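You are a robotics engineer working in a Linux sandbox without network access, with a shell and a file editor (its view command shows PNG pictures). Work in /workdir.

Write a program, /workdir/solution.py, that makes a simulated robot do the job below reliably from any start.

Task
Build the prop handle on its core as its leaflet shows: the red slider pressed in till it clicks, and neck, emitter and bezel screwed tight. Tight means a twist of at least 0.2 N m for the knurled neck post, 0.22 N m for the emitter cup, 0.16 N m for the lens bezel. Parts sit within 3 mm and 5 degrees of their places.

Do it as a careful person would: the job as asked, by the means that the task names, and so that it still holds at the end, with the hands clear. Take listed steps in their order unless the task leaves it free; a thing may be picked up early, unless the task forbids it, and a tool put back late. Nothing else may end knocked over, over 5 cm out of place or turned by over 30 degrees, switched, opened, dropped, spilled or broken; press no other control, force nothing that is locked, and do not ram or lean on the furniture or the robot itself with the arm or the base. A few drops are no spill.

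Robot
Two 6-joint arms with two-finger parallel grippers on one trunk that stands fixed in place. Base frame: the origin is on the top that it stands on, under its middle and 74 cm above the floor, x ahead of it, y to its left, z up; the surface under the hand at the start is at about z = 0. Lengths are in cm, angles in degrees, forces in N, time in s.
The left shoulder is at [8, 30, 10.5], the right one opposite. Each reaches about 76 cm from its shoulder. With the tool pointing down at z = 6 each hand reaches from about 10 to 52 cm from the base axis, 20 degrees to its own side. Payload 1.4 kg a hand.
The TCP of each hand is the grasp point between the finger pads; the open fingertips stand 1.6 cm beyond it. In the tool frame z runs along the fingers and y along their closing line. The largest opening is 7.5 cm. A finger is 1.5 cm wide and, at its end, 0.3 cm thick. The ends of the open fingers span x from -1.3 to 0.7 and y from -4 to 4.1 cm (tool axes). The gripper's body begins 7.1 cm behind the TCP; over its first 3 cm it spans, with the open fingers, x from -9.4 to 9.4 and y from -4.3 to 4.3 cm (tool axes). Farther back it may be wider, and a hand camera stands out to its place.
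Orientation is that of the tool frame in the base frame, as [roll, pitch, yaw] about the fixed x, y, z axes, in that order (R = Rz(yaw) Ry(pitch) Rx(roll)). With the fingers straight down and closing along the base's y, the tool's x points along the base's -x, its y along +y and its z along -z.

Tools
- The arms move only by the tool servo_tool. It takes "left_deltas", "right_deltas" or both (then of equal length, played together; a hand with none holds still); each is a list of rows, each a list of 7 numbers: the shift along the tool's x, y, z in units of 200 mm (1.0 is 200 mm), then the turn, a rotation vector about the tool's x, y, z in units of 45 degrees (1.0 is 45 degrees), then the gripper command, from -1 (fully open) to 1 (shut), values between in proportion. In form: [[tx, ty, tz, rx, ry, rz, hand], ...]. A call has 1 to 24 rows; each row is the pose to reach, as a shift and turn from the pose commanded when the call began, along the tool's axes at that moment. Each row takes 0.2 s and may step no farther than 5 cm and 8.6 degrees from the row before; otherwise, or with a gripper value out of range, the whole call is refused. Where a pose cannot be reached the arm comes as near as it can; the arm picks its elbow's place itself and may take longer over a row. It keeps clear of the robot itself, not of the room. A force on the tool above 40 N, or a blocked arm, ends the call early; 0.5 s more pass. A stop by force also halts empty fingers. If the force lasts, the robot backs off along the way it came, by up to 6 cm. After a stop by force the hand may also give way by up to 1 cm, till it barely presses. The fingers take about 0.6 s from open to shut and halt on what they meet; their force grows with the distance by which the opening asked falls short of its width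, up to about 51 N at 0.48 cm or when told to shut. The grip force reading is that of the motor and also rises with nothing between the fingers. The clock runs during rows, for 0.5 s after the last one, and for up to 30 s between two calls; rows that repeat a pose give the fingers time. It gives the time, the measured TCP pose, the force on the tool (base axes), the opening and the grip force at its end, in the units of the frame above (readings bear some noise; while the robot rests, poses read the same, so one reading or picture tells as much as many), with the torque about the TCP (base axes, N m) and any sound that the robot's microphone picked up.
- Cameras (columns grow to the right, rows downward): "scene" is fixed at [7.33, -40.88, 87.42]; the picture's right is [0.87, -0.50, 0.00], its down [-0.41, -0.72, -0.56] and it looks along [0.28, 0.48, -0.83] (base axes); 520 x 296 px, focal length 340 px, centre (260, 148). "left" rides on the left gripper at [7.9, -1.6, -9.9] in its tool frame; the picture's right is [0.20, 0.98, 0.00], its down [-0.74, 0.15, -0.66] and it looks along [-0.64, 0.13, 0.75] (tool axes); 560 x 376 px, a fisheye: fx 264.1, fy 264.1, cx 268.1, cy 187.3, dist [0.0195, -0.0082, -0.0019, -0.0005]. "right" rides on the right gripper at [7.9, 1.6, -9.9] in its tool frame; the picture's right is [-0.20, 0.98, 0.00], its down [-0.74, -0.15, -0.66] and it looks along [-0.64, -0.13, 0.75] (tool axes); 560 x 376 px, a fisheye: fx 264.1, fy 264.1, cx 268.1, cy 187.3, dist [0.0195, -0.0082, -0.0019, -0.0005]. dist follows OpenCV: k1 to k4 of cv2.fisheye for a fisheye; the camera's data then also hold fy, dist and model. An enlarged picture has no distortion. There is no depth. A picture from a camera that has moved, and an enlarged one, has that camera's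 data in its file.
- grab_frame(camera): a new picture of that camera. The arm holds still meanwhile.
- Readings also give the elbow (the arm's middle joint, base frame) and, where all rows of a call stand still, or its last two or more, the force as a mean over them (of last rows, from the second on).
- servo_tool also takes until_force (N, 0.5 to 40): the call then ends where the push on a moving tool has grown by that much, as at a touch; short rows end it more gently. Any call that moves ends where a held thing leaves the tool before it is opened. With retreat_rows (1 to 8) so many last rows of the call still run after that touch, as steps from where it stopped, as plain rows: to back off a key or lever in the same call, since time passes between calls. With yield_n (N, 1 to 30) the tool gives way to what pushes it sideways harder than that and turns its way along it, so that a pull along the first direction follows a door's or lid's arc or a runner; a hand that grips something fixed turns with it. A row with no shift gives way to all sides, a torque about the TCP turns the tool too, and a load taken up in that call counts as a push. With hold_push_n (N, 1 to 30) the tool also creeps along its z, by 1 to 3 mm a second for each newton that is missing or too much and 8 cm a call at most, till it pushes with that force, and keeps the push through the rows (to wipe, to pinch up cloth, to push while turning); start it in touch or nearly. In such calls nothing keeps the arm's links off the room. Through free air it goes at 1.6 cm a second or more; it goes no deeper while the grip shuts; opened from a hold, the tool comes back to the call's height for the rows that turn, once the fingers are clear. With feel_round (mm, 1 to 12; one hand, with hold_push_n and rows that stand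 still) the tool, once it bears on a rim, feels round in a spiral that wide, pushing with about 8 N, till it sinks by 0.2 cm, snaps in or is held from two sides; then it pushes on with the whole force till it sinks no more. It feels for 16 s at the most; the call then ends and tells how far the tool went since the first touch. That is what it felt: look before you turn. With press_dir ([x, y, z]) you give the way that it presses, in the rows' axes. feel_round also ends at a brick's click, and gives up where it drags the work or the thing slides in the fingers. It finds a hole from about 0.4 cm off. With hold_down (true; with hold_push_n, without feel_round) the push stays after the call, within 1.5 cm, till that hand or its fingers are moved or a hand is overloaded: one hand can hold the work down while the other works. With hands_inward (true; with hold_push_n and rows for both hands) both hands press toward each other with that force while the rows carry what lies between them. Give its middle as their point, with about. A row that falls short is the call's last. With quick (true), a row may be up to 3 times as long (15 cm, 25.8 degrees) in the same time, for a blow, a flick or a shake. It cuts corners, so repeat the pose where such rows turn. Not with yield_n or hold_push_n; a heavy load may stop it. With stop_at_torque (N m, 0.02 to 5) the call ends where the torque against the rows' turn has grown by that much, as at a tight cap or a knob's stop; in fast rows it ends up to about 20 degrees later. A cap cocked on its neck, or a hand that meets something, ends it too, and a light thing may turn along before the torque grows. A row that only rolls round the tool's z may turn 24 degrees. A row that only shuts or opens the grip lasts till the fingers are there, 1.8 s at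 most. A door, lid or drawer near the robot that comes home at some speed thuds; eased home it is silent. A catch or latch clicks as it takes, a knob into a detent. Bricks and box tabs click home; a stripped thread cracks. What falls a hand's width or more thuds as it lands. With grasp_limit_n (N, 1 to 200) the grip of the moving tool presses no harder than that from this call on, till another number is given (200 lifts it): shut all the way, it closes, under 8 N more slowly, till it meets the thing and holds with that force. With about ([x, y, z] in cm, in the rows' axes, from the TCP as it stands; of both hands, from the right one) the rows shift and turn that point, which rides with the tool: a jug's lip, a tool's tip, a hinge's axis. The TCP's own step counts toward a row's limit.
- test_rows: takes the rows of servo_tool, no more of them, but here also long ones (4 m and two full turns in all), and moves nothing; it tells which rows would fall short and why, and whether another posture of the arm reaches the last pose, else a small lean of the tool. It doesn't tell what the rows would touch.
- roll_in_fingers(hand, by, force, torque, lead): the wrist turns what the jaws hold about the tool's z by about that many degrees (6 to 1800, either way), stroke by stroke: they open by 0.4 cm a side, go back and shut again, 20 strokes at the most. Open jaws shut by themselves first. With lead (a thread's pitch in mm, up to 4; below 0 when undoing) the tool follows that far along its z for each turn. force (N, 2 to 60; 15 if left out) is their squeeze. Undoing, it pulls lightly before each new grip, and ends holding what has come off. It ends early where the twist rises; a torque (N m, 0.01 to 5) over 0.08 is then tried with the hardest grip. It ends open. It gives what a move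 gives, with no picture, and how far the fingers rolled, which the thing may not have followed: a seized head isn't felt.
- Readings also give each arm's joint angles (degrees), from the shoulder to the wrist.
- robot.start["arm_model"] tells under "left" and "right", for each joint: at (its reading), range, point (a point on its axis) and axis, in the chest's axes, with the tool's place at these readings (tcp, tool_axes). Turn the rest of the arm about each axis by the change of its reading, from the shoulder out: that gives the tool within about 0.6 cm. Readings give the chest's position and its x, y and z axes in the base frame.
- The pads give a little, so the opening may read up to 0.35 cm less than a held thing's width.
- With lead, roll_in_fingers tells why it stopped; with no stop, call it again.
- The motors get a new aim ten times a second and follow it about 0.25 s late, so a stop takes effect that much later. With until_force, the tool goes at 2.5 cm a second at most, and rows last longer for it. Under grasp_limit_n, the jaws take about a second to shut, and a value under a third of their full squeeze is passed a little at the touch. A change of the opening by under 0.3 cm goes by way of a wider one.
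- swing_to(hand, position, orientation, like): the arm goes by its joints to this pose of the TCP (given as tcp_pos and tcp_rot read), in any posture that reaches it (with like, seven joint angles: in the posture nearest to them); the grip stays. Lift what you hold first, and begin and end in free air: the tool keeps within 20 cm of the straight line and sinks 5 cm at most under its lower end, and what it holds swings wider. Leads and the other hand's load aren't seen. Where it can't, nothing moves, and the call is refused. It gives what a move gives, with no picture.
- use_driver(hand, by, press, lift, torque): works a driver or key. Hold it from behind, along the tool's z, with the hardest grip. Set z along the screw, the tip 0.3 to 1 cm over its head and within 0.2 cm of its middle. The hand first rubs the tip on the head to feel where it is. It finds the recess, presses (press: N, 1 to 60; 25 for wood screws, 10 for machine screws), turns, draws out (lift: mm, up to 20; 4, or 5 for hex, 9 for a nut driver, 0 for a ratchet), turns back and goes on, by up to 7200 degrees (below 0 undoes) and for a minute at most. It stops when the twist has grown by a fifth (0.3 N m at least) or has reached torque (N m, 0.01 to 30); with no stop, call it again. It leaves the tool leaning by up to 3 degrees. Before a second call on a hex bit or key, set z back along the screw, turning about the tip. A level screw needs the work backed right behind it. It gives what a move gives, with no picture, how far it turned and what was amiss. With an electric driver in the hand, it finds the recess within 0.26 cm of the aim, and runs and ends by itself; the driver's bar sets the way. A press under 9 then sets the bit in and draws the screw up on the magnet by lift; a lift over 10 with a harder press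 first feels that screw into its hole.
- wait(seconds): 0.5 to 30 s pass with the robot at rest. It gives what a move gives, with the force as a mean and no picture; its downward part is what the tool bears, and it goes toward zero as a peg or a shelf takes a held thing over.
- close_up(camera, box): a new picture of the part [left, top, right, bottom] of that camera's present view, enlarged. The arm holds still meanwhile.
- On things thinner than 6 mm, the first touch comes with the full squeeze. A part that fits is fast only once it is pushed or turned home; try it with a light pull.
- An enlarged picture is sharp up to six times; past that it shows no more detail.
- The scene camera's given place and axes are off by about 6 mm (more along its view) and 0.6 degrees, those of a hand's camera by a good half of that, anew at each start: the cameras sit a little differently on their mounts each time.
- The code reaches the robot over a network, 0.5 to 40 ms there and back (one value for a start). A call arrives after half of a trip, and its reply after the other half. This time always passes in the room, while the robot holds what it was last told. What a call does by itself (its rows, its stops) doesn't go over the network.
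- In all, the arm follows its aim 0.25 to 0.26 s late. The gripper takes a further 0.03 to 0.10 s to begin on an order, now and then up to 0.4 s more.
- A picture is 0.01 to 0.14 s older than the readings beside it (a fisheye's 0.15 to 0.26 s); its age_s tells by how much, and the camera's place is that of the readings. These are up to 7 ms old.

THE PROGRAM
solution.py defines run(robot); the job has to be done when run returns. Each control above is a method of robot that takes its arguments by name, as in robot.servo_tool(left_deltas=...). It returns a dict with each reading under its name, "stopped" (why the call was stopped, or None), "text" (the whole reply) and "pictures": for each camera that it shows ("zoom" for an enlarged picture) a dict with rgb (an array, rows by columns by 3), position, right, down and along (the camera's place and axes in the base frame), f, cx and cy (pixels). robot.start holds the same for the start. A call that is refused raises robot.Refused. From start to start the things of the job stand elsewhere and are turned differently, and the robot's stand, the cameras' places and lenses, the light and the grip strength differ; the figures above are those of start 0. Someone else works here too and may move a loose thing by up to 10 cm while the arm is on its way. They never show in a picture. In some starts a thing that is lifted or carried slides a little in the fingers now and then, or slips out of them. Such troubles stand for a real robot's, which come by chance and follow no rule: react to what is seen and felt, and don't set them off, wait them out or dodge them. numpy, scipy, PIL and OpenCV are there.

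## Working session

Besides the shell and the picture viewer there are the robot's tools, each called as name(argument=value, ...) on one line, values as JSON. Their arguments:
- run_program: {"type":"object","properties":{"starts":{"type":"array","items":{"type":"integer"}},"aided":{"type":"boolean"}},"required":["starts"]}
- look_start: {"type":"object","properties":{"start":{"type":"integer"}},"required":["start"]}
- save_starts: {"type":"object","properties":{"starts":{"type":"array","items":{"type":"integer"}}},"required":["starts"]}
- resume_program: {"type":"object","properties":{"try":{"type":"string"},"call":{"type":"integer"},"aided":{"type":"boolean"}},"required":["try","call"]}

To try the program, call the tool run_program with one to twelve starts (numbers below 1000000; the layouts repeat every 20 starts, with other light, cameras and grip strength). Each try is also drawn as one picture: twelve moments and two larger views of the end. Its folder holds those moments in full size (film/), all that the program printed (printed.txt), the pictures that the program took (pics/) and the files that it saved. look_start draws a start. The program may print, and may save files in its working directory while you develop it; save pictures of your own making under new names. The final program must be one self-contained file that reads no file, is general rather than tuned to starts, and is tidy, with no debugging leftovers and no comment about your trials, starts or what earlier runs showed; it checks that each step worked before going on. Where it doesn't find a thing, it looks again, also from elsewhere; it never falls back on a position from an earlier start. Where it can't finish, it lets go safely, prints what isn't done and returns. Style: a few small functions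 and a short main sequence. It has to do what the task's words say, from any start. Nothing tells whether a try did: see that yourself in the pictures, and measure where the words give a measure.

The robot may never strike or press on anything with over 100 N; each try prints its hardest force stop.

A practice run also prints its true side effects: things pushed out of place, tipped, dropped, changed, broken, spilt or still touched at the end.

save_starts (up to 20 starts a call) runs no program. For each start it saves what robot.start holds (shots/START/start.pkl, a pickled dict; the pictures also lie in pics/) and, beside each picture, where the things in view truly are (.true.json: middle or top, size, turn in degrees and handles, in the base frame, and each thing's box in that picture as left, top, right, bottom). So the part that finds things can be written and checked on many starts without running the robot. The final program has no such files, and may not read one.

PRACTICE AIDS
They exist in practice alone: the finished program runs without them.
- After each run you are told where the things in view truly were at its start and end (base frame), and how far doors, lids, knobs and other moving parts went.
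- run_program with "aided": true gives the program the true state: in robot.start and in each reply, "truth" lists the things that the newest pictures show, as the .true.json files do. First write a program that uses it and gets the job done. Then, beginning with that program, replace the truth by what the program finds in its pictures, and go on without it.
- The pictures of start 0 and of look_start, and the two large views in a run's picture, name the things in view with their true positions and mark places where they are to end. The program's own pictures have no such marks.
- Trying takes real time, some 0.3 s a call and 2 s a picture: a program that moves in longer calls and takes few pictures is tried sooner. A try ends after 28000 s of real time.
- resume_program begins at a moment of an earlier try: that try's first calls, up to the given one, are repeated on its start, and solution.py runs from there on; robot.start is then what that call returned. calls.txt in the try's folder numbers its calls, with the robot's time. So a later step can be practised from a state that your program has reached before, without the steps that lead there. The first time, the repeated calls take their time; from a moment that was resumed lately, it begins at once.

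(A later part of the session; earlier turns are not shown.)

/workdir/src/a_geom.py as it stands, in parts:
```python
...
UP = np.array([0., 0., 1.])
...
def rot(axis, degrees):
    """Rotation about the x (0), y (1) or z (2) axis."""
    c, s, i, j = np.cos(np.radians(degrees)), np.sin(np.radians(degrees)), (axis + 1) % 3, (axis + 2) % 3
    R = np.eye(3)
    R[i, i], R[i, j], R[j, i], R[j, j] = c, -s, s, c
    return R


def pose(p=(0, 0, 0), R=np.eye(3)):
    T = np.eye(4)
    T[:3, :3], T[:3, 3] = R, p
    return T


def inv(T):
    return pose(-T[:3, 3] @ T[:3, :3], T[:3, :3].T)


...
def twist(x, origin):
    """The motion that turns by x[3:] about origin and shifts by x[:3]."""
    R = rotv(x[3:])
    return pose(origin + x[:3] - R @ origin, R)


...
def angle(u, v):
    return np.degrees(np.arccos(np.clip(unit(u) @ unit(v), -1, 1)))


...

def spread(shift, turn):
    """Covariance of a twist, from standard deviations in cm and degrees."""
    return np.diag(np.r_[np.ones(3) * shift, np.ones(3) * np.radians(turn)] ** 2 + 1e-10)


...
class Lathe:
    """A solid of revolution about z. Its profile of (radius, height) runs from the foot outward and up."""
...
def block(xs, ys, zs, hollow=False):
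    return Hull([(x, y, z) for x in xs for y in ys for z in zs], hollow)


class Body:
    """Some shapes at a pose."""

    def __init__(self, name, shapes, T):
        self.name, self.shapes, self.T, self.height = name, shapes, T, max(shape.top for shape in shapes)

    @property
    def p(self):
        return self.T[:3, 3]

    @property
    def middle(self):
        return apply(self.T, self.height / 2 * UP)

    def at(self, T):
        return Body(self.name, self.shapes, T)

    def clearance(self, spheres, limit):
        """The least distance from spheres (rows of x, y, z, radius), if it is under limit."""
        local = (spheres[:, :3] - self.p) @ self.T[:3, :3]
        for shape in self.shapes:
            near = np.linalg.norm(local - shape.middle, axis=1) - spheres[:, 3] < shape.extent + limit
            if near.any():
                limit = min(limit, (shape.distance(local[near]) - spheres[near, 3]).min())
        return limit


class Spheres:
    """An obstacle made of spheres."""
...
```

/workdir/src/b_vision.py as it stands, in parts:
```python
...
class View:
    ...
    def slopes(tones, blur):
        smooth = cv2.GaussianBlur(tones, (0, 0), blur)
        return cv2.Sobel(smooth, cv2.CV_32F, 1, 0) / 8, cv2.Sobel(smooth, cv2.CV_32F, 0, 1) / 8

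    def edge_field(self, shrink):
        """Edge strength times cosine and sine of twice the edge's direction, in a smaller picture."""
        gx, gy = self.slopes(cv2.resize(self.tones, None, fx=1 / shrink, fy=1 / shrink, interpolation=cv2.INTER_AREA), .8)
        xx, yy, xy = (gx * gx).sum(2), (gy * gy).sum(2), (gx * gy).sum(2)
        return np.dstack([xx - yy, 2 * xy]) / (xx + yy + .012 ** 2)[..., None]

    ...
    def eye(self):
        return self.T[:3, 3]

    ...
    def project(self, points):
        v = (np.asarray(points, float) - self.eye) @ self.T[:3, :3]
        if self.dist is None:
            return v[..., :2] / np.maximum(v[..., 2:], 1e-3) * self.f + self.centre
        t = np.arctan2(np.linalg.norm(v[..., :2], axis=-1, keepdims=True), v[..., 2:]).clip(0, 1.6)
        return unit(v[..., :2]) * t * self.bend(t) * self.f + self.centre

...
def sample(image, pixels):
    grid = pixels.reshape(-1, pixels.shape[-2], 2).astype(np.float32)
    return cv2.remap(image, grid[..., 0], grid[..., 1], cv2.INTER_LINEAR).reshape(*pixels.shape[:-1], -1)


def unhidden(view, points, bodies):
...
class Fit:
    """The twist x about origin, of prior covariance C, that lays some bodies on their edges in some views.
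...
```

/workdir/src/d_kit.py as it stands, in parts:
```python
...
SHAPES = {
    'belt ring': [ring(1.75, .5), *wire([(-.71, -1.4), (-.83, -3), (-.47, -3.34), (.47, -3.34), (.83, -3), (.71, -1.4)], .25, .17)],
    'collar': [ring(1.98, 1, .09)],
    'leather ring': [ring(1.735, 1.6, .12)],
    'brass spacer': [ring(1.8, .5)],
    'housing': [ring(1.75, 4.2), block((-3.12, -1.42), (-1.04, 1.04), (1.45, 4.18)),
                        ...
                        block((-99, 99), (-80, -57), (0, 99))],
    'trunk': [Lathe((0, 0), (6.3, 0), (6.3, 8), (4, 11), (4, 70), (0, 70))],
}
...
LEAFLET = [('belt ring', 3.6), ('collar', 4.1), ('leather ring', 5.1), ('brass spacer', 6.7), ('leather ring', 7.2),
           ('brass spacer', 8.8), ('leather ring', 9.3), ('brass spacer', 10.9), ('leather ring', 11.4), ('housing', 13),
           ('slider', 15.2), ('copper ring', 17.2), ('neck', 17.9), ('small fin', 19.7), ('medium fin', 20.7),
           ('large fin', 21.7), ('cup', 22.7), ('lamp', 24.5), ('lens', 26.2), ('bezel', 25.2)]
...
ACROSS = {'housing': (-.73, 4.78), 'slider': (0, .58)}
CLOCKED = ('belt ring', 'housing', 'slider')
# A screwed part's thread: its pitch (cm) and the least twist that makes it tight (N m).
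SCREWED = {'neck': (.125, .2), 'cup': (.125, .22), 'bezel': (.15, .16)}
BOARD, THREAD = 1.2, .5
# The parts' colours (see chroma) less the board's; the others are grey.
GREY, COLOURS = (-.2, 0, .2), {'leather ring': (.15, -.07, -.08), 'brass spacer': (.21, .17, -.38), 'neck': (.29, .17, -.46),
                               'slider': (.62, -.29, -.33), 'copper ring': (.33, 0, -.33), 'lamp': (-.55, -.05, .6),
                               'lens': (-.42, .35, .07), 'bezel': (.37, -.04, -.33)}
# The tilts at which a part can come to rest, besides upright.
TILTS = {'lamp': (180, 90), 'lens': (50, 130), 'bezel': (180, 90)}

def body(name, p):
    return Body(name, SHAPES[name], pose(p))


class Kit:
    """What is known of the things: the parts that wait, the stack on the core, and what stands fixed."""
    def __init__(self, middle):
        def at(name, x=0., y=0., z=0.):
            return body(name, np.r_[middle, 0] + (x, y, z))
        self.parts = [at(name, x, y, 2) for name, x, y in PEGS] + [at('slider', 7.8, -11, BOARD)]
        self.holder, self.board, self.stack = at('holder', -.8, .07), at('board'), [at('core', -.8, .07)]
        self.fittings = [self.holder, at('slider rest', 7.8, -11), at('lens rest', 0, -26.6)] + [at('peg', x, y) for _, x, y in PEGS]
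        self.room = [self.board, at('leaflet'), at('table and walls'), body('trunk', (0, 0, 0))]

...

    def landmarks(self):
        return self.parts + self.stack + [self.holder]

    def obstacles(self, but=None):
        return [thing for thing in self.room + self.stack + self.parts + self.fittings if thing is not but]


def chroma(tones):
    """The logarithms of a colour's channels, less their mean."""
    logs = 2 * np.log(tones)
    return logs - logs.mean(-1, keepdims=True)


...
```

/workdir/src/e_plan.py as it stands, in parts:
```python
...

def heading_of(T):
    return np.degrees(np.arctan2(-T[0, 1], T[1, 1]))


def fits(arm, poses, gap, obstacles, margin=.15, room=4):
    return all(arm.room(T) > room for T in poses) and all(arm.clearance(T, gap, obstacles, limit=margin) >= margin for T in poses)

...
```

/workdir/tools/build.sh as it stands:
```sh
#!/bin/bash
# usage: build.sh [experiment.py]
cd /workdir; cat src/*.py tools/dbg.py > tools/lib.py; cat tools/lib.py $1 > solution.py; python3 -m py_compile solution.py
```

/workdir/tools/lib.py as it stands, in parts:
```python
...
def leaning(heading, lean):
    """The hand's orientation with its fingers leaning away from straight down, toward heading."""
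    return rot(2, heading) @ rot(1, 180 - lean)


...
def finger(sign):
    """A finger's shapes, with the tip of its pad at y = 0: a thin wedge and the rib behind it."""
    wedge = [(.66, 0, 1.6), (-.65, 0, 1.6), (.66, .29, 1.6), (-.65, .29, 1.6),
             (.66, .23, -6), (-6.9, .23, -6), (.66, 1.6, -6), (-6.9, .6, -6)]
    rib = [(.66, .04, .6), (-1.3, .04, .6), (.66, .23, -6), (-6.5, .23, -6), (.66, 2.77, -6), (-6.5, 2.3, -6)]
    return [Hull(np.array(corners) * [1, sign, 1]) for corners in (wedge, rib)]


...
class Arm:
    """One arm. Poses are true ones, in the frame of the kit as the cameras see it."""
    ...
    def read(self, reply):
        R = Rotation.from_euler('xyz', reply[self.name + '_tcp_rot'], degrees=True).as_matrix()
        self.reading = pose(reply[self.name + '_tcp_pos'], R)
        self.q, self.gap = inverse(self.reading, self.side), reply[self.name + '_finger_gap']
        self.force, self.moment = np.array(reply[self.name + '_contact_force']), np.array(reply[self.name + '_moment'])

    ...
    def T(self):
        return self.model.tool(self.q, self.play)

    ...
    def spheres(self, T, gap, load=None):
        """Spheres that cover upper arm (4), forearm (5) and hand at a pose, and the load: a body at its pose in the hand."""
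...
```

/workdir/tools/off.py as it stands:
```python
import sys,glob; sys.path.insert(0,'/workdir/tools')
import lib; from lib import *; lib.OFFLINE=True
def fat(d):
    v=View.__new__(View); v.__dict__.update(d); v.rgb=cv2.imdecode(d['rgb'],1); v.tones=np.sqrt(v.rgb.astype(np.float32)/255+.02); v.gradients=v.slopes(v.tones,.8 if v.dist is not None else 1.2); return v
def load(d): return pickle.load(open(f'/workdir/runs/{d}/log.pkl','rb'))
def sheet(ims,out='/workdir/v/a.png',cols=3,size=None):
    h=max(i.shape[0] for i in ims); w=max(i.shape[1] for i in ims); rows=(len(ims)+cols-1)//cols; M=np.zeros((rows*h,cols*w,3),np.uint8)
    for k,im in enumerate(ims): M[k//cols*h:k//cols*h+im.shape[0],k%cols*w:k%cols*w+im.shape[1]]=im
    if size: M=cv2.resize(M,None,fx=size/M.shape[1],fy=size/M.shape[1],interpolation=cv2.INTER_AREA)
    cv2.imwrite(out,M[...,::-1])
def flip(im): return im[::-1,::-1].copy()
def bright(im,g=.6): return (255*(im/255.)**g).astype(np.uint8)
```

```bash
cd /workdir && cp -r src /tmp/src_bak1 && python3 - <<'E'
p='src/d_kit.py'; s=open(p).read()
a=s.index('def chroma(tones):')
s=s[:a]+'''def chroma(logs):
    """The logarithms of a colour's channels, less their mean."""
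    return logs - logs.mean(-1, keepdims=True)


def background(logs, seen):
    """The smooth colours of a surface that is seen at some cells of a grid, without what lies on it."""
    median = np.median(logs[seen], axis=0)
    weight = np.float32(seen & (np.linalg.norm(chroma(logs - median), axis=-1) < .2) & (np.abs(logs - median).mean(-1) < .6))
    return (cv2.blur(logs * weight[..., None], (45, 45)) + .01 * median) / (cv2.blur(weight, (45, 45))[..., None] + .01)


def strangers(view, kit, blockers, names, cell=.3):
    """Where a view shows something in the colour of one of these parts, before board or table: the largest first."""
    grid = np.stack(np.meshgrid(np.arange(-3, 66, cell), np.arange(-57, 60, cell), [0], indexing='ij'), -1)[:, :, 0]
    grid[..., 2] = kit.ground(grid) + .1
    free, on_board = np.linalg.norm(grid - view.eye, axis=-1) < 50, grid[..., 2] > BOARD
    free[free] = unhidden(view, grid[free], [*blockers, *kit.obstacles(kit.board)])
    free = cv2.erode(free.astype(np.uint8), np.ones((3, 3))) > 0
    if (free & on_board).sum() < 100:
        return []
    logs = 2 * np.log(sample(cv2.GaussianBlur(view.tones, (0, 0), .7), view.project(grid).clip(0, view.size - 1)))
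    board = background(logs, free & on_board)
    usual = np.where(on_board[..., None], board, background(logs, free & ~on_board) if (free & ~on_board).any() else board)
    change, found = np.linalg.norm(chroma(logs - usual), axis=-1), []
    odd = free & (change + .3 * np.abs((logs - usual).mean(-1)) > .27)
    for name in names:
        misfit = np.linalg.norm(chroma(logs - board) - COLOURS.get(name, GREY), axis=-1)
        mask = cv2.morphologyEx((odd & (misfit < np.minimum(change, .4))).astype(np.uint8), cv2.MORPH_CLOSE, np.ones((3, 3)))
        count, labels = cv2.connectedComponents(cv2.morphologyEx(mask, cv2.MORPH_OPEN, np.ones((3, 3))))
        blobs = [grid[labels == label] for label in range(1, count)]
        found += [(len(blob), name, blob.mean(0)) for blob in blobs if 1.5 < len(blob) * cell ** 2 < 70]
    return [blob[1:] for blob in sorted(found, key=lambda blob: -blob[0])]


def corners_of(shapes):
    """Points whose hull covers some shapes."""
    turns = [rot(2, degrees) for degrees in range(0, 360, 15)]
    return np.concatenate([shape.corners if isinstance(shape, Hull) else [R @ (r, 0, z) for R in turns for r, z in shape.profile]
                           for shape in shapes])


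def resting(name, R, place):
    """A part that is turned by R and stands with its middle over a place."""
    corners = corners_of(SHAPES[name]) @ R.T
    return Body(name, SHAPES[name], pose(place - [*(corners.min(0) + corners.max(0))[:2] / 2, corners[:, 2].min()], R))


def attitudes(name):
    """Ways in which a part may lie, some 25 degrees apart."""
    for tilt, count in ((0, 1), (20, 6), (55, 12), (90, 15), (125, 12), (160, 6), (180, 1))[:4 if name in TWO_SIDED else 7]:
        for spin in range(0, 360, 360 if name not in CLOCKED else 90 if tilt % 180 else 24):
            yield from (rot(2, yaw) @ rot(1, tilt) @ rot(2, spin) for yaw in np.arange(count) * 360 / count)


def refit(view, part, shift, turn, blockers):
    """A part as it fits a view near its given pose, and the fit."""
    fit = Fit([view], [part], part.middle, spread(shift, turn), blockers, guesses=2)
    return part.at(fit.motion @ part.T), fit


def recognise(view, name, spot, kit, blockers):
    """A part as it lies, if a view shows it in front of a spot on the ground."""
    def evidence(trial):
        return trial[1].count * (trial[1].score - (.4 if trial[0].tilt < 30 else .47))

    slope, small, trials, blockers = (view.eye - spot) / (view.eye - spot)[2], view.shrunk(2.5), [], [*blockers, *kit.obstacles()]
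    for R in attitudes(name):
        rise = resting(name, R, spot * [1, 1, 0]).middle[2]
        ground = kit.ground(spot + slope * (rise + BOARD / 2 - spot[2]), .5)
        part = resting(name, R, spot + slope * (rise + ground - spot[2]) - rise * UP)
        trials.append(refit(small, part, [.7, .7, .4], 8, [other for other in blockers if other is not kit.board]))
    trials = [refit(view, part, .2, 3, blockers) for part, _ in sorted(trials, key=evidence)[-6:]]
    best = max(trials, key=evidence)
    return kit.levelled(best[0], view.eye) if evidence(best) > 4 else None
'''
s=s.replace('''    def landmarks(self):''','''    def levelled(self, part, eye):
        """A part that is seen to stand about upright on table, board or peg is taken to stand exactly so."""
        floor = min((0, BOARD, PEG), key=lambda z: abs(z - part.p[2]))
        if part.tilt > 4 or abs(floor - part.p[2]) > .4:
            return part
        middle = part.middle + (eye - part.middle) * (floor - part.p[2]) / (eye - part.middle)[2]
        return part.at(pose((*middle[:2], floor), rot(2, heading_of(part.T))))

    def landmarks(self):''')
s=s.replace("BOARD, THREAD = 1.2, .5","BOARD, PEG, THREAD = 1.2, 2., .5").replace("at(name, x, y, 2) for","at(name, x, y, PEG) for")
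a=s.index('# The tilts at which'); b=s.index('def body(name, p)')
s=s[:a]+"\n\n"+s[b:]
s=s.replace("CLOCKED = ('belt ring', 'housing', 'slider')\n","""CLOCKED = ('belt ring', 'housing', 'slider')
TWO_SIDED = ('belt ring', 'collar', 'leather ring', 'brass spacer', 'copper ring', 'small fin', 'medium fin', 'large fin')
""")
s=s.replace("""    'trunk': [Lathe((0, 0), (6.3, 0), (6.3, 8), (4, 11), (4, 70), (0, 70))],""","""    'trunk': [Lathe((0, 0), (6.3, 0), (6.3, 8), (4, 11), (4, 70), (0, 70)), block((-6, 12), (18.5, 41.5), (0, 7)),
              block((-6, 12), (-41.5, -18.5), (0, 7))],""")
open(p,'w').write(s)
p='src/a_geom.py'; s=open(p).read()
s=s.replace('''    def at(self, T):''','''    @property
    def tilt(self):
        return angle(self.T[:3, 2], UP)

    def at(self, T):''')
s=s.replace('''def spread(''','''def heading_of(T):
    """How far a pose is turned about the upright."""
    return np.degrees(np.arctan2(-T[0, 1], T[1, 1]))


def spread(''')
open(p,'w').write(s)
p='src/e_plan.py'; s=open(p).read()
s=s.replace('''def heading_of(T):
    return np.degrees(np.arctan2(-T[0, 1], T[1, 1]))


''',''); open(p,'w').write(s)
p='src/b_vision.py'; s=open(p).read()
s=s.replace('''    def edge_field(self''','''    def shrunk(self, times):
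        view = copy.copy(self)
        view.tones = cv2.resize(self.tones, None, fx=1 / times, fy=1 / times, interpolation=cv2.INTER_AREA)
        view.f, view.centre, view.size = self.f / times, (self.centre + .5) / times - .5, np.array(view.tones.shape[1::-1])
        view.gradients = self.slopes(view.tones, .8)
        return view

    def edge_field(self''')
open(p,'w').write(s)
E
tools/build.sh; export OMP_NUM_THREADS=1 OPENBLAS_NUM_THREADS=1; cat > tools/strange.py <<'E'
import sys; sys.path.insert(0,'/workdir/tools')
from off import *; from kk import KK
import re,json,collections
TRU={}
for s in range(40):
    for f in glob.glob(f'/workdir/shots/{s}/pics/*.true.json'):
        tj=json.load(open(f)); ts=tj['things'] if isinstance(tj,dict) else tj
        for t in ts:
            for k,n in (('lamp mod','lamp'),('green lens','lens')):
                if k in t['name']: TRU.setdefault(s%20,{})[n]=t['centre']
hit=collections.Counter(); tot=collections.Counter(); false=collections.Counter(); nv=0
for s in (20,23,24,25,26,27,28,32,35):
    t=open(f'/workdir/runs/028_start{s}/trace.txt').read().split('CHOOSE')[0]
    ns=[int(m.group(2)) for m in re.finditer(r'\[(\d+)\] fit (\d+) \d+ bodies',t) if int(m.group(1))>34][:4]
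    K=pickle.load(open(sorted(glob.glob(f'/workdir/runs/028_start{s}/ck/*'))[0],'rb'))['K']
    for n in ns:
        d=pickle.load(open(f'/workdir/runs/028_start{s}/fits/{n:03d}.pkl','rb')); v=fat(d['views'][0]); v.T=inv(twist(d['x'],d['origin']))@v.T
        bl=[Body('finger',finger(sg),T) for sg,(nm,T) in zip((-1,1),d['blockers'])]
        class Rb: pass
        r=Rb(); r.start=pickle.load(open(f'/workdir/shots/{s}/start.pkl','rb')); o=Arm(r,'left' if v.eye[1]<0 else 'right'); bl.append(Spheres(o.spheres(pose((26,32*o.side,17),leaning(0,30)),7.5)+[0,0,0,1.5]))
        kit=Kit(K); P={k:np.array(p)+np.r_[K-KK[s%20],0] for k,p in TRU[s%20].items()}
        names=sorted({nm for nm,_ in LEAFLET}); nv+=1
        for nm,spot in strangers(v,kit,bl,names):
            if all(np.linalg.norm((spot-p)[:2])>4.5 for p in P.values()) or nm in P and np.linalg.norm((spot-P[nm])[:2])>4.5: false[nm]+=1
        kit.parts=[]; kit.parts=[p for i,p in enumerate(Kit(K).parts) if i%3!=n%3]; gone=[(p.name,p.middle) for i,p in enumerate(Kit(K).parts) if i%3==n%3]+list(P.items())
        st=strangers(v,kit,bl,names)
        for nm,p in gone:
            g=p-(v.eye-p)/(v.eye-p)[2]*(p[2]-1.3)
            if np.linalg.norm(g-v.eye)<42 and unhidden(v,np.array([p+d for d in [(0,0,1),(1,0,1),(-1,0,1),(0,1,1),(0,-1,1)]]),bl+kit.parts+kit.stack).all():
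                tot[nm]+=1; hit[nm]+=any(k==nm and np.linalg.norm((q-g)[:2])<2.5 for k,q in st)
print(nv,'views'); print({k:f'{hit[k]}/{tot[k]} f{false[k]}' for k in names})
E
time python3 tools/strange.py
```

```text
36 views
{'belt ring': '2/7 f42', 'bezel': '0/0 f18', 'brass spacer': '4/18 f19', 'collar': '0/0 f42', 'copper ring': '4/9 f18', 'cup': '0/0 f42', 'housing': '8/8 f42', 'lamp': '16/17 f0', 'large fin': '9/9 f42', 'leather ring': '20/22 f42', 'lens': '13/13 f0', 'medium fin': '1/1 f42', 'neck': '1/7 f18', 'slider': '6/7 f13', 'small fin': '0/7 f42'}
real	1m53.155s
user	0m53.131s
sys	0m56.389s
```

```bash
cd /workdir && wc -l src/* && cat src/a_geom.py src/b_vision.py
```

```text
  230 src/a_geom.py
  192 src/b_vision.py
  264 src/c_arm.py
  195 src/d_kit.py
   61 src/e_plan.py
  332 src/f_job.py
 1274 total
"""Builds the prop handle on its core, as its leaflet shows.

The hands' cameras are fitted to the kit, which also calibrates the arms. Every part is then measured in
the fingers against its seat, from two sides, before it goes on. Units: cm, degrees, N (twists: radians).
"""
import copy
from functools import lru_cache

import cv2
import numpy as np
from scipy.spatial import ConvexHull
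from scipy.spatial.distance import cdist
from scipy.spatial.transform import Rotation

UP = np.array([0., 0., 1.])


class Trouble(Exception):
    """A step has not worked."""


# ---------------------------------------------------------------- poses

def unit(v):
    return v / (np.linalg.norm(v, axis=-1, keepdims=True) + 1e-12)


def rotv(v):
    return Rotation.from_rotvec(v).as_matrix()


def rot(axis, degrees):
    """Rotation about the x (0), y (1) or z (2) axis."""
    c, s, i, j = np.cos(np.radians(degrees)), np.sin(np.radians(degrees)), (axis + 1) % 3, (axis + 2) % 3
    R = np.eye(3)
    R[i, i], R[i, j], R[j, i], R[j, j] = c, -s, s, c
    return R


def pose(p=(0, 0, 0), R=np.eye(3)):
    T = np.eye(4)
    T[:3, :3], T[:3, 3] = R, p
    return T


def inv(T):
    return pose(-T[:3, 3] @ T[:3, :3], T[:3, :3].T)


def apply(T, points):
    return np.asarray(points, float) @ T[:3, :3].T + T[:3, 3]


def raised(T, dz):
    return pose(dz * UP) @ T


def twist(x, origin):
    """The motion that turns by x[3:] about origin and shifts by x[:3]."""
    R = rotv(x[3:])
    return pose(origin + x[:3] - R @ origin, R)


def twist_between(A, B, origin=None):
    """The twist about origin (A's own, if none is given) that carries pose A to pose B."""
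    D, origin = B @ inv(A), A[:3, 3] if origin is None else origin
    return np.r_[apply(D, origin) - origin, Rotation.from_matrix(D[:3, :3]).as_rotvec()]


def angle(u, v):
    return np.degrees(np.arccos(np.clip(unit(u) @ unit(v), -1, 1)))


def wrapped(degrees):
    return (degrees + 180) % 360 - 180


def heading_of(T):
    """How far a pose is turned about the upright."""
    return np.degrees(np.arctan2(-T[0, 1], T[1, 1]))


def spread(shift, turn):
    """Covariance of a twist, from standard deviations in cm and degrees."""
    return np.diag(np.r_[np.ones(3) * shift, np.ones(3) * np.radians(turn)] ** 2 + 1e-10)


# ---------------------------------------------------------------- shapes

class Lathe:
    """A solid of revolution about z. Its profile of (radius, height) runs from the foot outward and up."""
    CELL = .02

    def __init__(self, *profile):
        self.profile = np.array(profile, float)
        self.steps = np.diff(self.profile, axis=0)
        self.lengths, self.normals = np.linalg.norm(self.steps, axis=1), unit(self.steps)[:, ::-1] * [1, -1]
        self.radius, self.top = self.profile.max(0)
        self.foot = self.profile[:, 1].min()
        self.middle, self.extent = (self.foot + self.top) / 2 * UP, np.hypot(self.radius, (self.top - self.foot) / 2)
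        cells = np.round((self.profile - [0, self.foot - .1]) / self.CELL).astype(np.int32)
        self.mask = cv2.erode(cv2.fillPoly(np.zeros(cells.max(0)[::-1] + 6, np.uint8), [cells], 1), np.ones((3, 3)))

    def edges(self, eye, step, fine):
        """Points (step apart) and tangents of the rims and flanks, without details smaller than fine."""
        points, tangents = [np.zeros((0, 3))], [np.zeros((0, 3))]
        for i, (r, z) in enumerate(self.profile[1:-1]):
            a = np.linspace(0, 2 * np.pi, max(8, int(2 * np.pi * r / step)), endpoint=False)
            out = np.c_[np.cos(a), np.sin(a)]
            facing = np.c_[out @ eye[:2] - r, np.full(len(a), eye[2] - z)] @ self.normals[i:i + 2].T > 0
            crease = self.lengths[i + 1] > fine and self.normals[i] @ self.normals[i + 1] < .8
            out = out[facing.any(1) if crease else facing[:, 0] != facing[:, 1]]
            points.append(np.c_[r * out, np.full(len(out), z)])
            tangents.append(np.c_[-out[:, 1], out[:, 0], np.zeros(len(out))])
        for i in np.flatnonzero((self.normals[:, 0] > .1) & (self.lengths > fine)):
            (r, z), (nr, nz), n = self.profile[i], self.normals[i], max(1, int(self.lengths[i] / step))
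            cosine = (nr * r + nz * (z - eye[2])) / (nr * np.hypot(*eye[:2]) + 1e-9)
            rz = np.linspace(*self.profile[i:i + 2], 2 * n + 1)[1::2]
            for sign in (-1, 1) if abs(cosine) < 1 else ():
                a = np.arctan2(eye[1], eye[0]) + sign * np.arccos(cosine)
                points.append(np.c_[rz[:, 0] * np.cos(a), rz[:, 0] * np.sin(a), rz[:, 1]])
                tangents.append(np.tile([-nz * np.cos(a), -nz * np.sin(a), nr], (n, 1)))
        return np.concatenate(points), np.concatenate(tangents)

    def hides(self, points, eye):
        d = unit(eye - points)
        a, b = (d[:, :2] ** 2).sum(1) + 1e-9, (points[:, :2] * d[:, :2]).sum(1)
        root = np.sqrt(np.maximum(b * b - a * ((points[:, :2] ** 2).sum(1) - self.radius ** 2), 0))
        ends = np.sort(([self.foot, self.top] - points[:, 2:]) / (d[:, 2:] + 1e-9), axis=1)
        near = np.maximum(np.maximum((-b - root) / a, ends[:, 0]), .05)
        far = np.minimum(np.minimum((-b + root) / a, ends[:, 1]), np.linalg.norm(eye - points, axis=1))
        hidden = far > near
        q = points[hidden, None] + d[hidden, None] * np.linspace(near[hidden], far[hidden], 24).T[..., None]
        hidden[hidden] = self.holds(q).any(1)
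        return hidden

    def holds(self, points):
        cells = np.stack([points[..., 2] - self.foot + .1, np.hypot(points[..., 0], points[..., 1])], -1) / self.CELL
        cells = np.clip(np.round(cells).astype(int), 0, np.array(self.mask.shape) - 1)
        return self.mask[cells[..., 0], cells[..., 1]] > 0

    def distance(self, points):
        offsets = np.c_[np.hypot(points[:, 0], points[:, 1]), points[:, 2]][:, None] - self.profile[:-1]
        along = ((offsets * self.steps).sum(2) / self.lengths ** 2).clip(0, 1)
        return np.linalg.norm(offsets - along[..., None] * self.steps, axis=2).min(1) * np.where(self.holds(points), -1, 1)


class Hull:
    """The convex solid round some corners. A hollow one only shows its edges and hides nothing."""

    def __init__(self, corners, hollow=False):
        self.corners, self.hollow = np.array(corners, float), hollow
        hull = ConvexHull(self.corners)
        self.planes, self.top = hull.equations, self.corners[:, 2].max()
        self.middle = self.corners.mean(0)
        self.extent = np.linalg.norm(self.corners - self.middle, axis=1).max()
        self.creases = [(f, g, np.delete(hull.simplices[f], k)) for f, others in enumerate(hull.neighbors)
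                        for k, g in enumerate(others) if f < g and self.planes[f, :3] @ self.planes[g, :3] < .9999]

    def edges(self, eye, step, fine):
        points, tangents = [np.zeros((0, 3))], [np.zeros((0, 3))]
        facing = self.planes[:, :3] @ eye + self.planes[:, 3] > 0
        for f, g, ends in self.creases:
            if facing[f] != facing[g] or facing[f] and self.planes[f, :3] @ self.planes[g, :3] < .6:
                a, b = self.corners[ends]
                n = max(1, int(np.linalg.norm(b - a) / step))
                points.append(np.linspace(a, b, 2 * n + 1)[1::2])
                tangents.append(np.tile(unit(b - a), (n, 1)))
        return np.concatenate(points), np.concatenate(tangents)

    def hides(self, points, eye):
        depth = -(points @ self.planes[:, :3].T + self.planes[:, 3]) - .01
        rate = (eye - points) @ self.planes[:, :3].T + 1e-12
        near = np.where(rate < 0, depth / rate, 0).max(1).clip(0)
        return (np.where(rate > 0, depth / rate, 1).min(1).clip(None, 1) > near) & (not self.hollow)

    def distance(self, points):
        return (points @ self.planes[:, :3].T + self.planes[:, 3]).max(-1)


def block(xs, ys, zs, hollow=False):
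    return Hull([(x, y, z) for x in xs for y in ys for z in zs], hollow)


class Body:
    """Some shapes at a pose."""

    def __init__(self, name, shapes, T):
        self.name, self.shapes, self.T, self.height = name, shapes, T, max(shape.top for shape in shapes)

    @property
    def p(self):
        return self.T[:3, 3]

    @property
    def middle(self):
        return apply(self.T, self.height / 2 * UP)

    @property
    def tilt(self):
        return angle(self.T[:3, 2], UP)

    def at(self, T):
        return Body(self.name, self.shapes, T)

    def clearance(self, spheres, limit):
        """The least distance from spheres (rows of x, y, z, radius), if it is under limit."""
        local = (spheres[:, :3] - self.p) @ self.T[:3, :3]
        for shape in self.shapes:
            near = np.linalg.norm(local - shape.middle, axis=1) - spheres[:, 3] < shape.extent + limit
            if near.any():
                limit = min(limit, (shape.distance(local[near]) - spheres[near, 3]).min())
        return limit


class Spheres:
    """An obstacle made of spheres."""

    def __init__(self, spheres):
        self.spheres, self.T, self.shapes = spheres, np.eye(4), [self]

    def hides(self, points, eye):
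        offsets = self.spheres[:, :3] - eye
        along = np.clip(unit(points - eye) @ offsets.T, 0, np.linalg.norm(points - eye, axis=1)[:, None])
        return ((offsets ** 2).sum(1) - along ** 2 < self.spheres[:, 3] ** 2).any(1)

    def clearance(self, spheres, limit):
        return min(limit, (cdist(spheres[:, :3], self.spheres[:, :3]) - spheres[:, 3:] - self.spheres[:, 3]).min())


# ---------------------------------------------------------------- fitting shapes to pictures

class View:
    """A picture, its camera's pose T and its colour gradients."""

    def __init__(self, picture, T=None):
        axes = np.array([picture[k] for k in ('right', 'down', 'along')]).T
        self.T = pose(picture['position'], Rotation.from_matrix(axes).as_matrix()) if T is None else T
        self.rgb, self.f, self.dist = picture['rgb'], picture['f'], picture.get('dist')
        self.centre, self.size = np.array([picture['cx'], picture['cy']]) - .5, np.array(self.rgb.shape[1::-1])
        self.tones = np.sqrt(self.rgb.astype(np.float32) / 255 + .02)
        self.gradients = self.slopes(self.tones, .8 if self.dist is not None else 1.2)

    @staticmethod
    def slopes(tones, blur):
        smooth = cv2.GaussianBlur(tones, (0, 0), blur)
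        return cv2.Sobel(smooth, cv2.CV_32F, 1, 0) / 8, cv2.Sobel(smooth, cv2.CV_32F, 0, 1) / 8

    def shrunk(self, times):
        view = copy.copy(self)
        view.tones = cv2.resize(self.tones, None, fx=1 / times, fy=1 / times, interpolation=cv2.INTER_AREA)
        view.f, view.centre, view.size = self.f / times, (self.centre + .5) / times - .5, np.array(view.tones.shape[1::-1])
        view.gradients = self.slopes(view.tones, .8)
        return view

    def edge_field(self, shrink):
        """Edge strength times cosine and sine of twice the edge's direction, in a smaller picture."""
        gx, gy = self.slopes(cv2.resize(self.tones, None, fx=1 / shrink, fy=1 / shrink, interpolation=cv2.INTER_AREA), .8)
        xx, yy, xy = (gx * gx).sum(2), (gy * gy).sum(2), (gx * gy).sum(2)
        return np.dstack([xx - yy, 2 * xy]) / (xx + yy + .012 ** 2)[..., None]

    @property
    def eye(self):
        return self.T[:3, 3]

    def bend(self, t):
        return 1 + sum(k * t ** (2 * i + 2) for i, k in enumerate(self.dist))

    def project(self, points):
        v = (np.asarray(points, float) - self.eye) @ self.T[:3, :3]
        if self.dist is None:
            return v[..., :2] / np.maximum(v[..., 2:], 1e-3) * self.f + self.centre
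        t = np.arctan2(np.linalg.norm(v[..., :2], axis=-1, keepdims=True), v[..., 2:]).clip(0, 1.6)
        return unit(v[..., :2]) * t * self.bend(t) * self.f + self.centre

    def ray(self, pixels):
        d = (np.asarray(pixels, float) - self.centre) / self.f
        if self.dist is None:
            return unit(np.concatenate([d, np.ones_like(d[..., :1])], -1)) @ self.T[:3, :3].T
        t = r = np.linalg.norm(d, axis=-1, keepdims=True)
        for _ in range(6):
            t = r / self.bend(t)
        return np.concatenate([unit(d) * np.sin(t), np.cos(t)], -1) @ self.T[:3, :3].T

    def shows(self, points, margin=4):
        u = self.project(points)
        inside = ((u > margin) & (u < self.size - margin)).all(-1)
        return inside if self.dist is None else inside & (np.linalg.norm(u - self.centre, axis=-1) < 1.05 * self.f)


def sample(image, pixels):
    grid = pixels.reshape(-1, pixels.shape[-2], 2).astype(np.float32)
    return cv2.remap(image, grid[..., 0], grid[..., 1], cv2.INTER_LINEAR).reshape(*pixels.shape[:-1], -1)


def unhidden(view, points, bodies):
    keep = view.shows(points)
    for body in bodies:
        local = inv(body.T)
        for shape in body.shapes:
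            keep[keep] = ~shape.hides(apply(local, points[keep]), apply(local, view.eye))
    return keep


def outline(view, bodies, blockers=(), spacing=3):
    """The bodies' visible edges: points, pixels, normals in the picture, and the index of the body."""
    rows = [np.zeros((0, 7))]
    for i, body in enumerate(bodies):
        eye = apply(inv(body.T), view.eye)
        pixel = np.linalg.norm(eye - [0, 0, np.clip(eye[2], 0, body.height)]) / view.f
        for shape in body.shapes:
            points, tangents = shape.edges(eye, spacing * pixel, 5 * pixel)
            rows.append(np.c_[apply(body.T, points), tangents @ body.T[:3, :3].T, np.full(len(points), i)])
    rows = np.concatenate(rows)
    rows = rows[unhidden(view, rows[:, :3], [*bodies, *blockers])]
    pixels = view.project(rows[:, :3])
    along = unit(view.project(rows[:, :3] + .01 * rows[:, 3:6]) - pixels)
    return rows[:, :3], pixels, along[:, ::-1] * [-1, 1], rows[:, 6].astype(int)


def nearest_edges(view, pixels, normals, reach):
    """How far along each normal the picture has an edge, and how clear it is (0 to 1)."""
    steps = np.arange(-reach - .5, reach + .51, .5)
    gx, gy = (sample(g, pixels[:, None] + normals[:, None] * steps[:, None]) for g in view.gradients)
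    nx, ny = normals[:, None, :1], normals[:, None, 1:]
    across, along = np.linalg.norm(gx * nx + gy * ny, axis=-1), np.linalg.norm(gx * ny - gy * nx, axis=-1)
    middle = across[:, 1:-1]
    peak = (middle >= across[:, :-2]) & (middle > across[:, 2:]) & (middle > 1.5 * along[:, 1:-1])
    i, j = np.arange(len(pixels)), (peak * middle / (middle + .015) * np.exp(-(steps[1:-1] / reach) ** 2)).argmax(1)
    a, b, c = across[i, j], across[i, j + 1], across[i, j + 2]
    return steps[j + 1] + peak[i, j] * .25 * (a - c) / np.minimum(a - 2 * b + c, -1e-9), peak[i, j] * b * b / (b * b + .01 ** 2)


class Fit:
    """The twist x about origin, of prior covariance C, that lays some bodies on their edges in some views.

    It gives the motion, what the edges tell about x (information), and the share found (score) of all edge points (count).
    """

    def __init__(self, views, bodies, origin, C, blockers=(), guesses=3):
        self.views, self.bodies, self.origin, self.C, self.blockers = views, bodies, origin, C, blockers
        self.stiffness = np.linalg.inv(C)
        starts, reach = self.search(guesses)
        trials = [self.refine(x, (reach, reach * .7, reach * .5), 6) for x in starts]
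        best = max(trials, key=lambda trial: trial[2] - .002 * trial[0] @ self.stiffness @ trial[0])
        self.x, self.information, self.score, self.count = self.refine(best[0], (max(3, reach / 2), 3, 2.5), 3)
        self.motion = twist(self.x, origin)

    def moved(self, x):
        return [body.at(twist(x, self.origin) @ body.T) for body in self.bodies]

    def shift_maps(self, view, root):
        """For each body in a view: its middle, the picture's shrink, and how well it matches at each shift."""
        points, pixels, normals, index = outline(view, self.bodies, self.blockers)
        if len(points) < 12:
            return []
        strays = [view.project(apply(twist(x, self.origin), points)) - pixels for x in root.T]
        stray = 3 * np.sqrt(np.square(strays).sum(0)).max(1).mean()
        shrink = int(np.clip(np.ceil(max(stray / 45, view.f / np.linalg.norm(points - view.eye, axis=1).mean() / 25)), 1, 5))
        span = int(np.clip(stray / shrink, 4, 60))
        field = cv2.GaussianBlur(view.edge_field(shrink), (0, 0), 1.)
        field = np.pad(field.transpose(2, 0, 1), ((0, 0), (span, span + 1), (span, span + 1)))
        cells = np.round((pixels + .5) / shrink - .5).astype(int)
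        weights = np.c_[normals[:, 0] ** 2 - normals[:, 1] ** 2, 2 * normals[:, 0] * normals[:, 1]].astype(np.float32)
        maps = []
        for i in np.flatnonzero(np.bincount(index) > 8):
            own = np.flatnonzero(index == i)[::shrink]
            total = sum(a * field[0, y:y + 2 * span + 1, x:x + 2 * span + 1] + b * field[1, y:y + 2 * span + 1, x:x + 2 * span + 1]
                        for (x, y), (a, b) in zip(cells[own], weights[own]))
            maps.append((view, points[own].mean(0), shrink, (total / (len(own) + 8)).clip(0) ** 2))
        return maps

    def search(self, guesses):
        """A random search over the prior that narrows step by step; gives some distinct good twists."""
        root, random = np.linalg.cholesky(self.C), np.random.default_rng(0)
        maps = [m for view in self.views for m in self.shift_maps(view, root)]
        if not maps:
            return [np.zeros(6)], 4
        z = random.normal(size=(8000, 6)) * 1.3
        widest = max(len(m[3]) for m in maps) / 90
        for k, slack in enumerate((7, 5, 3, 2, 1, 1, 0)):
            slack, x, shifts = int(slack * widest + .5), z @ root.T, []
            turns, score = rotv(x[:, 3:]), -.004 * (z ** 2).sum(1) * np.sqrt(len(maps))
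            for view, middle, shrink, match in maps:
                shifts.append((view.project(turns @ (middle - self.origin) + self.origin + x[:, :3]) - view.project(middle)) / shrink)
                match = cv2.GaussianBlur(cv2.dilate(match, np.ones((2 * slack + 1,) * 2)), (0, 0), .3 + slack / 2)
                score += sample(match, shifts[-1][None] + len(match) // 2)[0, :, 0]
            order = np.argsort(-score)[:200]
            x, shifts = x[order], np.concatenate(shifts, 1)[order]
            z = np.r_[z[order], np.repeat(z[order], 15, 0) + random.normal(size=(3000, 6)) * .4 * .72 ** k]
        chosen = []
        for i in range(len(x)):
            if len(chosen) < guesses and all(np.abs(shifts[i] - shifts[j]).max() > 3 for j in chosen):
                chosen.append(i)
        return x[chosen], 2 + 2 * max(m[2] for m in maps)

    def refine(self, x, reaches, spacing):
        """Robust least squares on the distances to the nearest edges."""
        for reach in reaches:
            rows = [np.zeros((0, 8))]
            for view in self.views:
                points, pixels, normals, _ = outline(view, self.moved(x), self.blockers, spacing)
                if len(points):
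                    g = np.stack([((view.project(points + 1e-3 * e) - pixels) * normals).sum(1) for e in np.eye(3)], 1) / 1e-3
                    lever = np.cross(points - self.origin - x[:3], g)
                    rows.append(np.column_stack([g, lever, *nearest_edges(view, pixels, normals, max(reach, 2))]))
            rows = np.concatenate(rows)
            J, offset, clear, step = rows[:, :6], rows[:, 6], rows[:, 7], np.zeros(6)
            for _ in range(5):
                weight = clear / (1 + ((offset - J @ step) / (max(reach, 2) / 3)) ** 2) ** 2 * spacing / 12
                information = J.T @ (J * weight[:, None])
                step = np.linalg.solve(information + self.stiffness, J.T @ (weight * offset) - self.stiffness @ x)
            x = x + step
        return x, information, (clear * (np.abs(offset - J @ step) < 1.2)).sum() / (len(J) + 5), len(J)

    def update(self, x, C, J, noise):
        """A Kalman step on a state x of covariance C, of which this fit has seen J times the error."""
        own = np.linalg.inv(self.information + 1e-3 * self.stiffness)
        gain = C @ J.T @ np.linalg.inv(J @ C @ J.T + noise + own)
        return x + gain @ (self.x + own @ self.stiffness @ self.x), C - gain @ J @ C
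```

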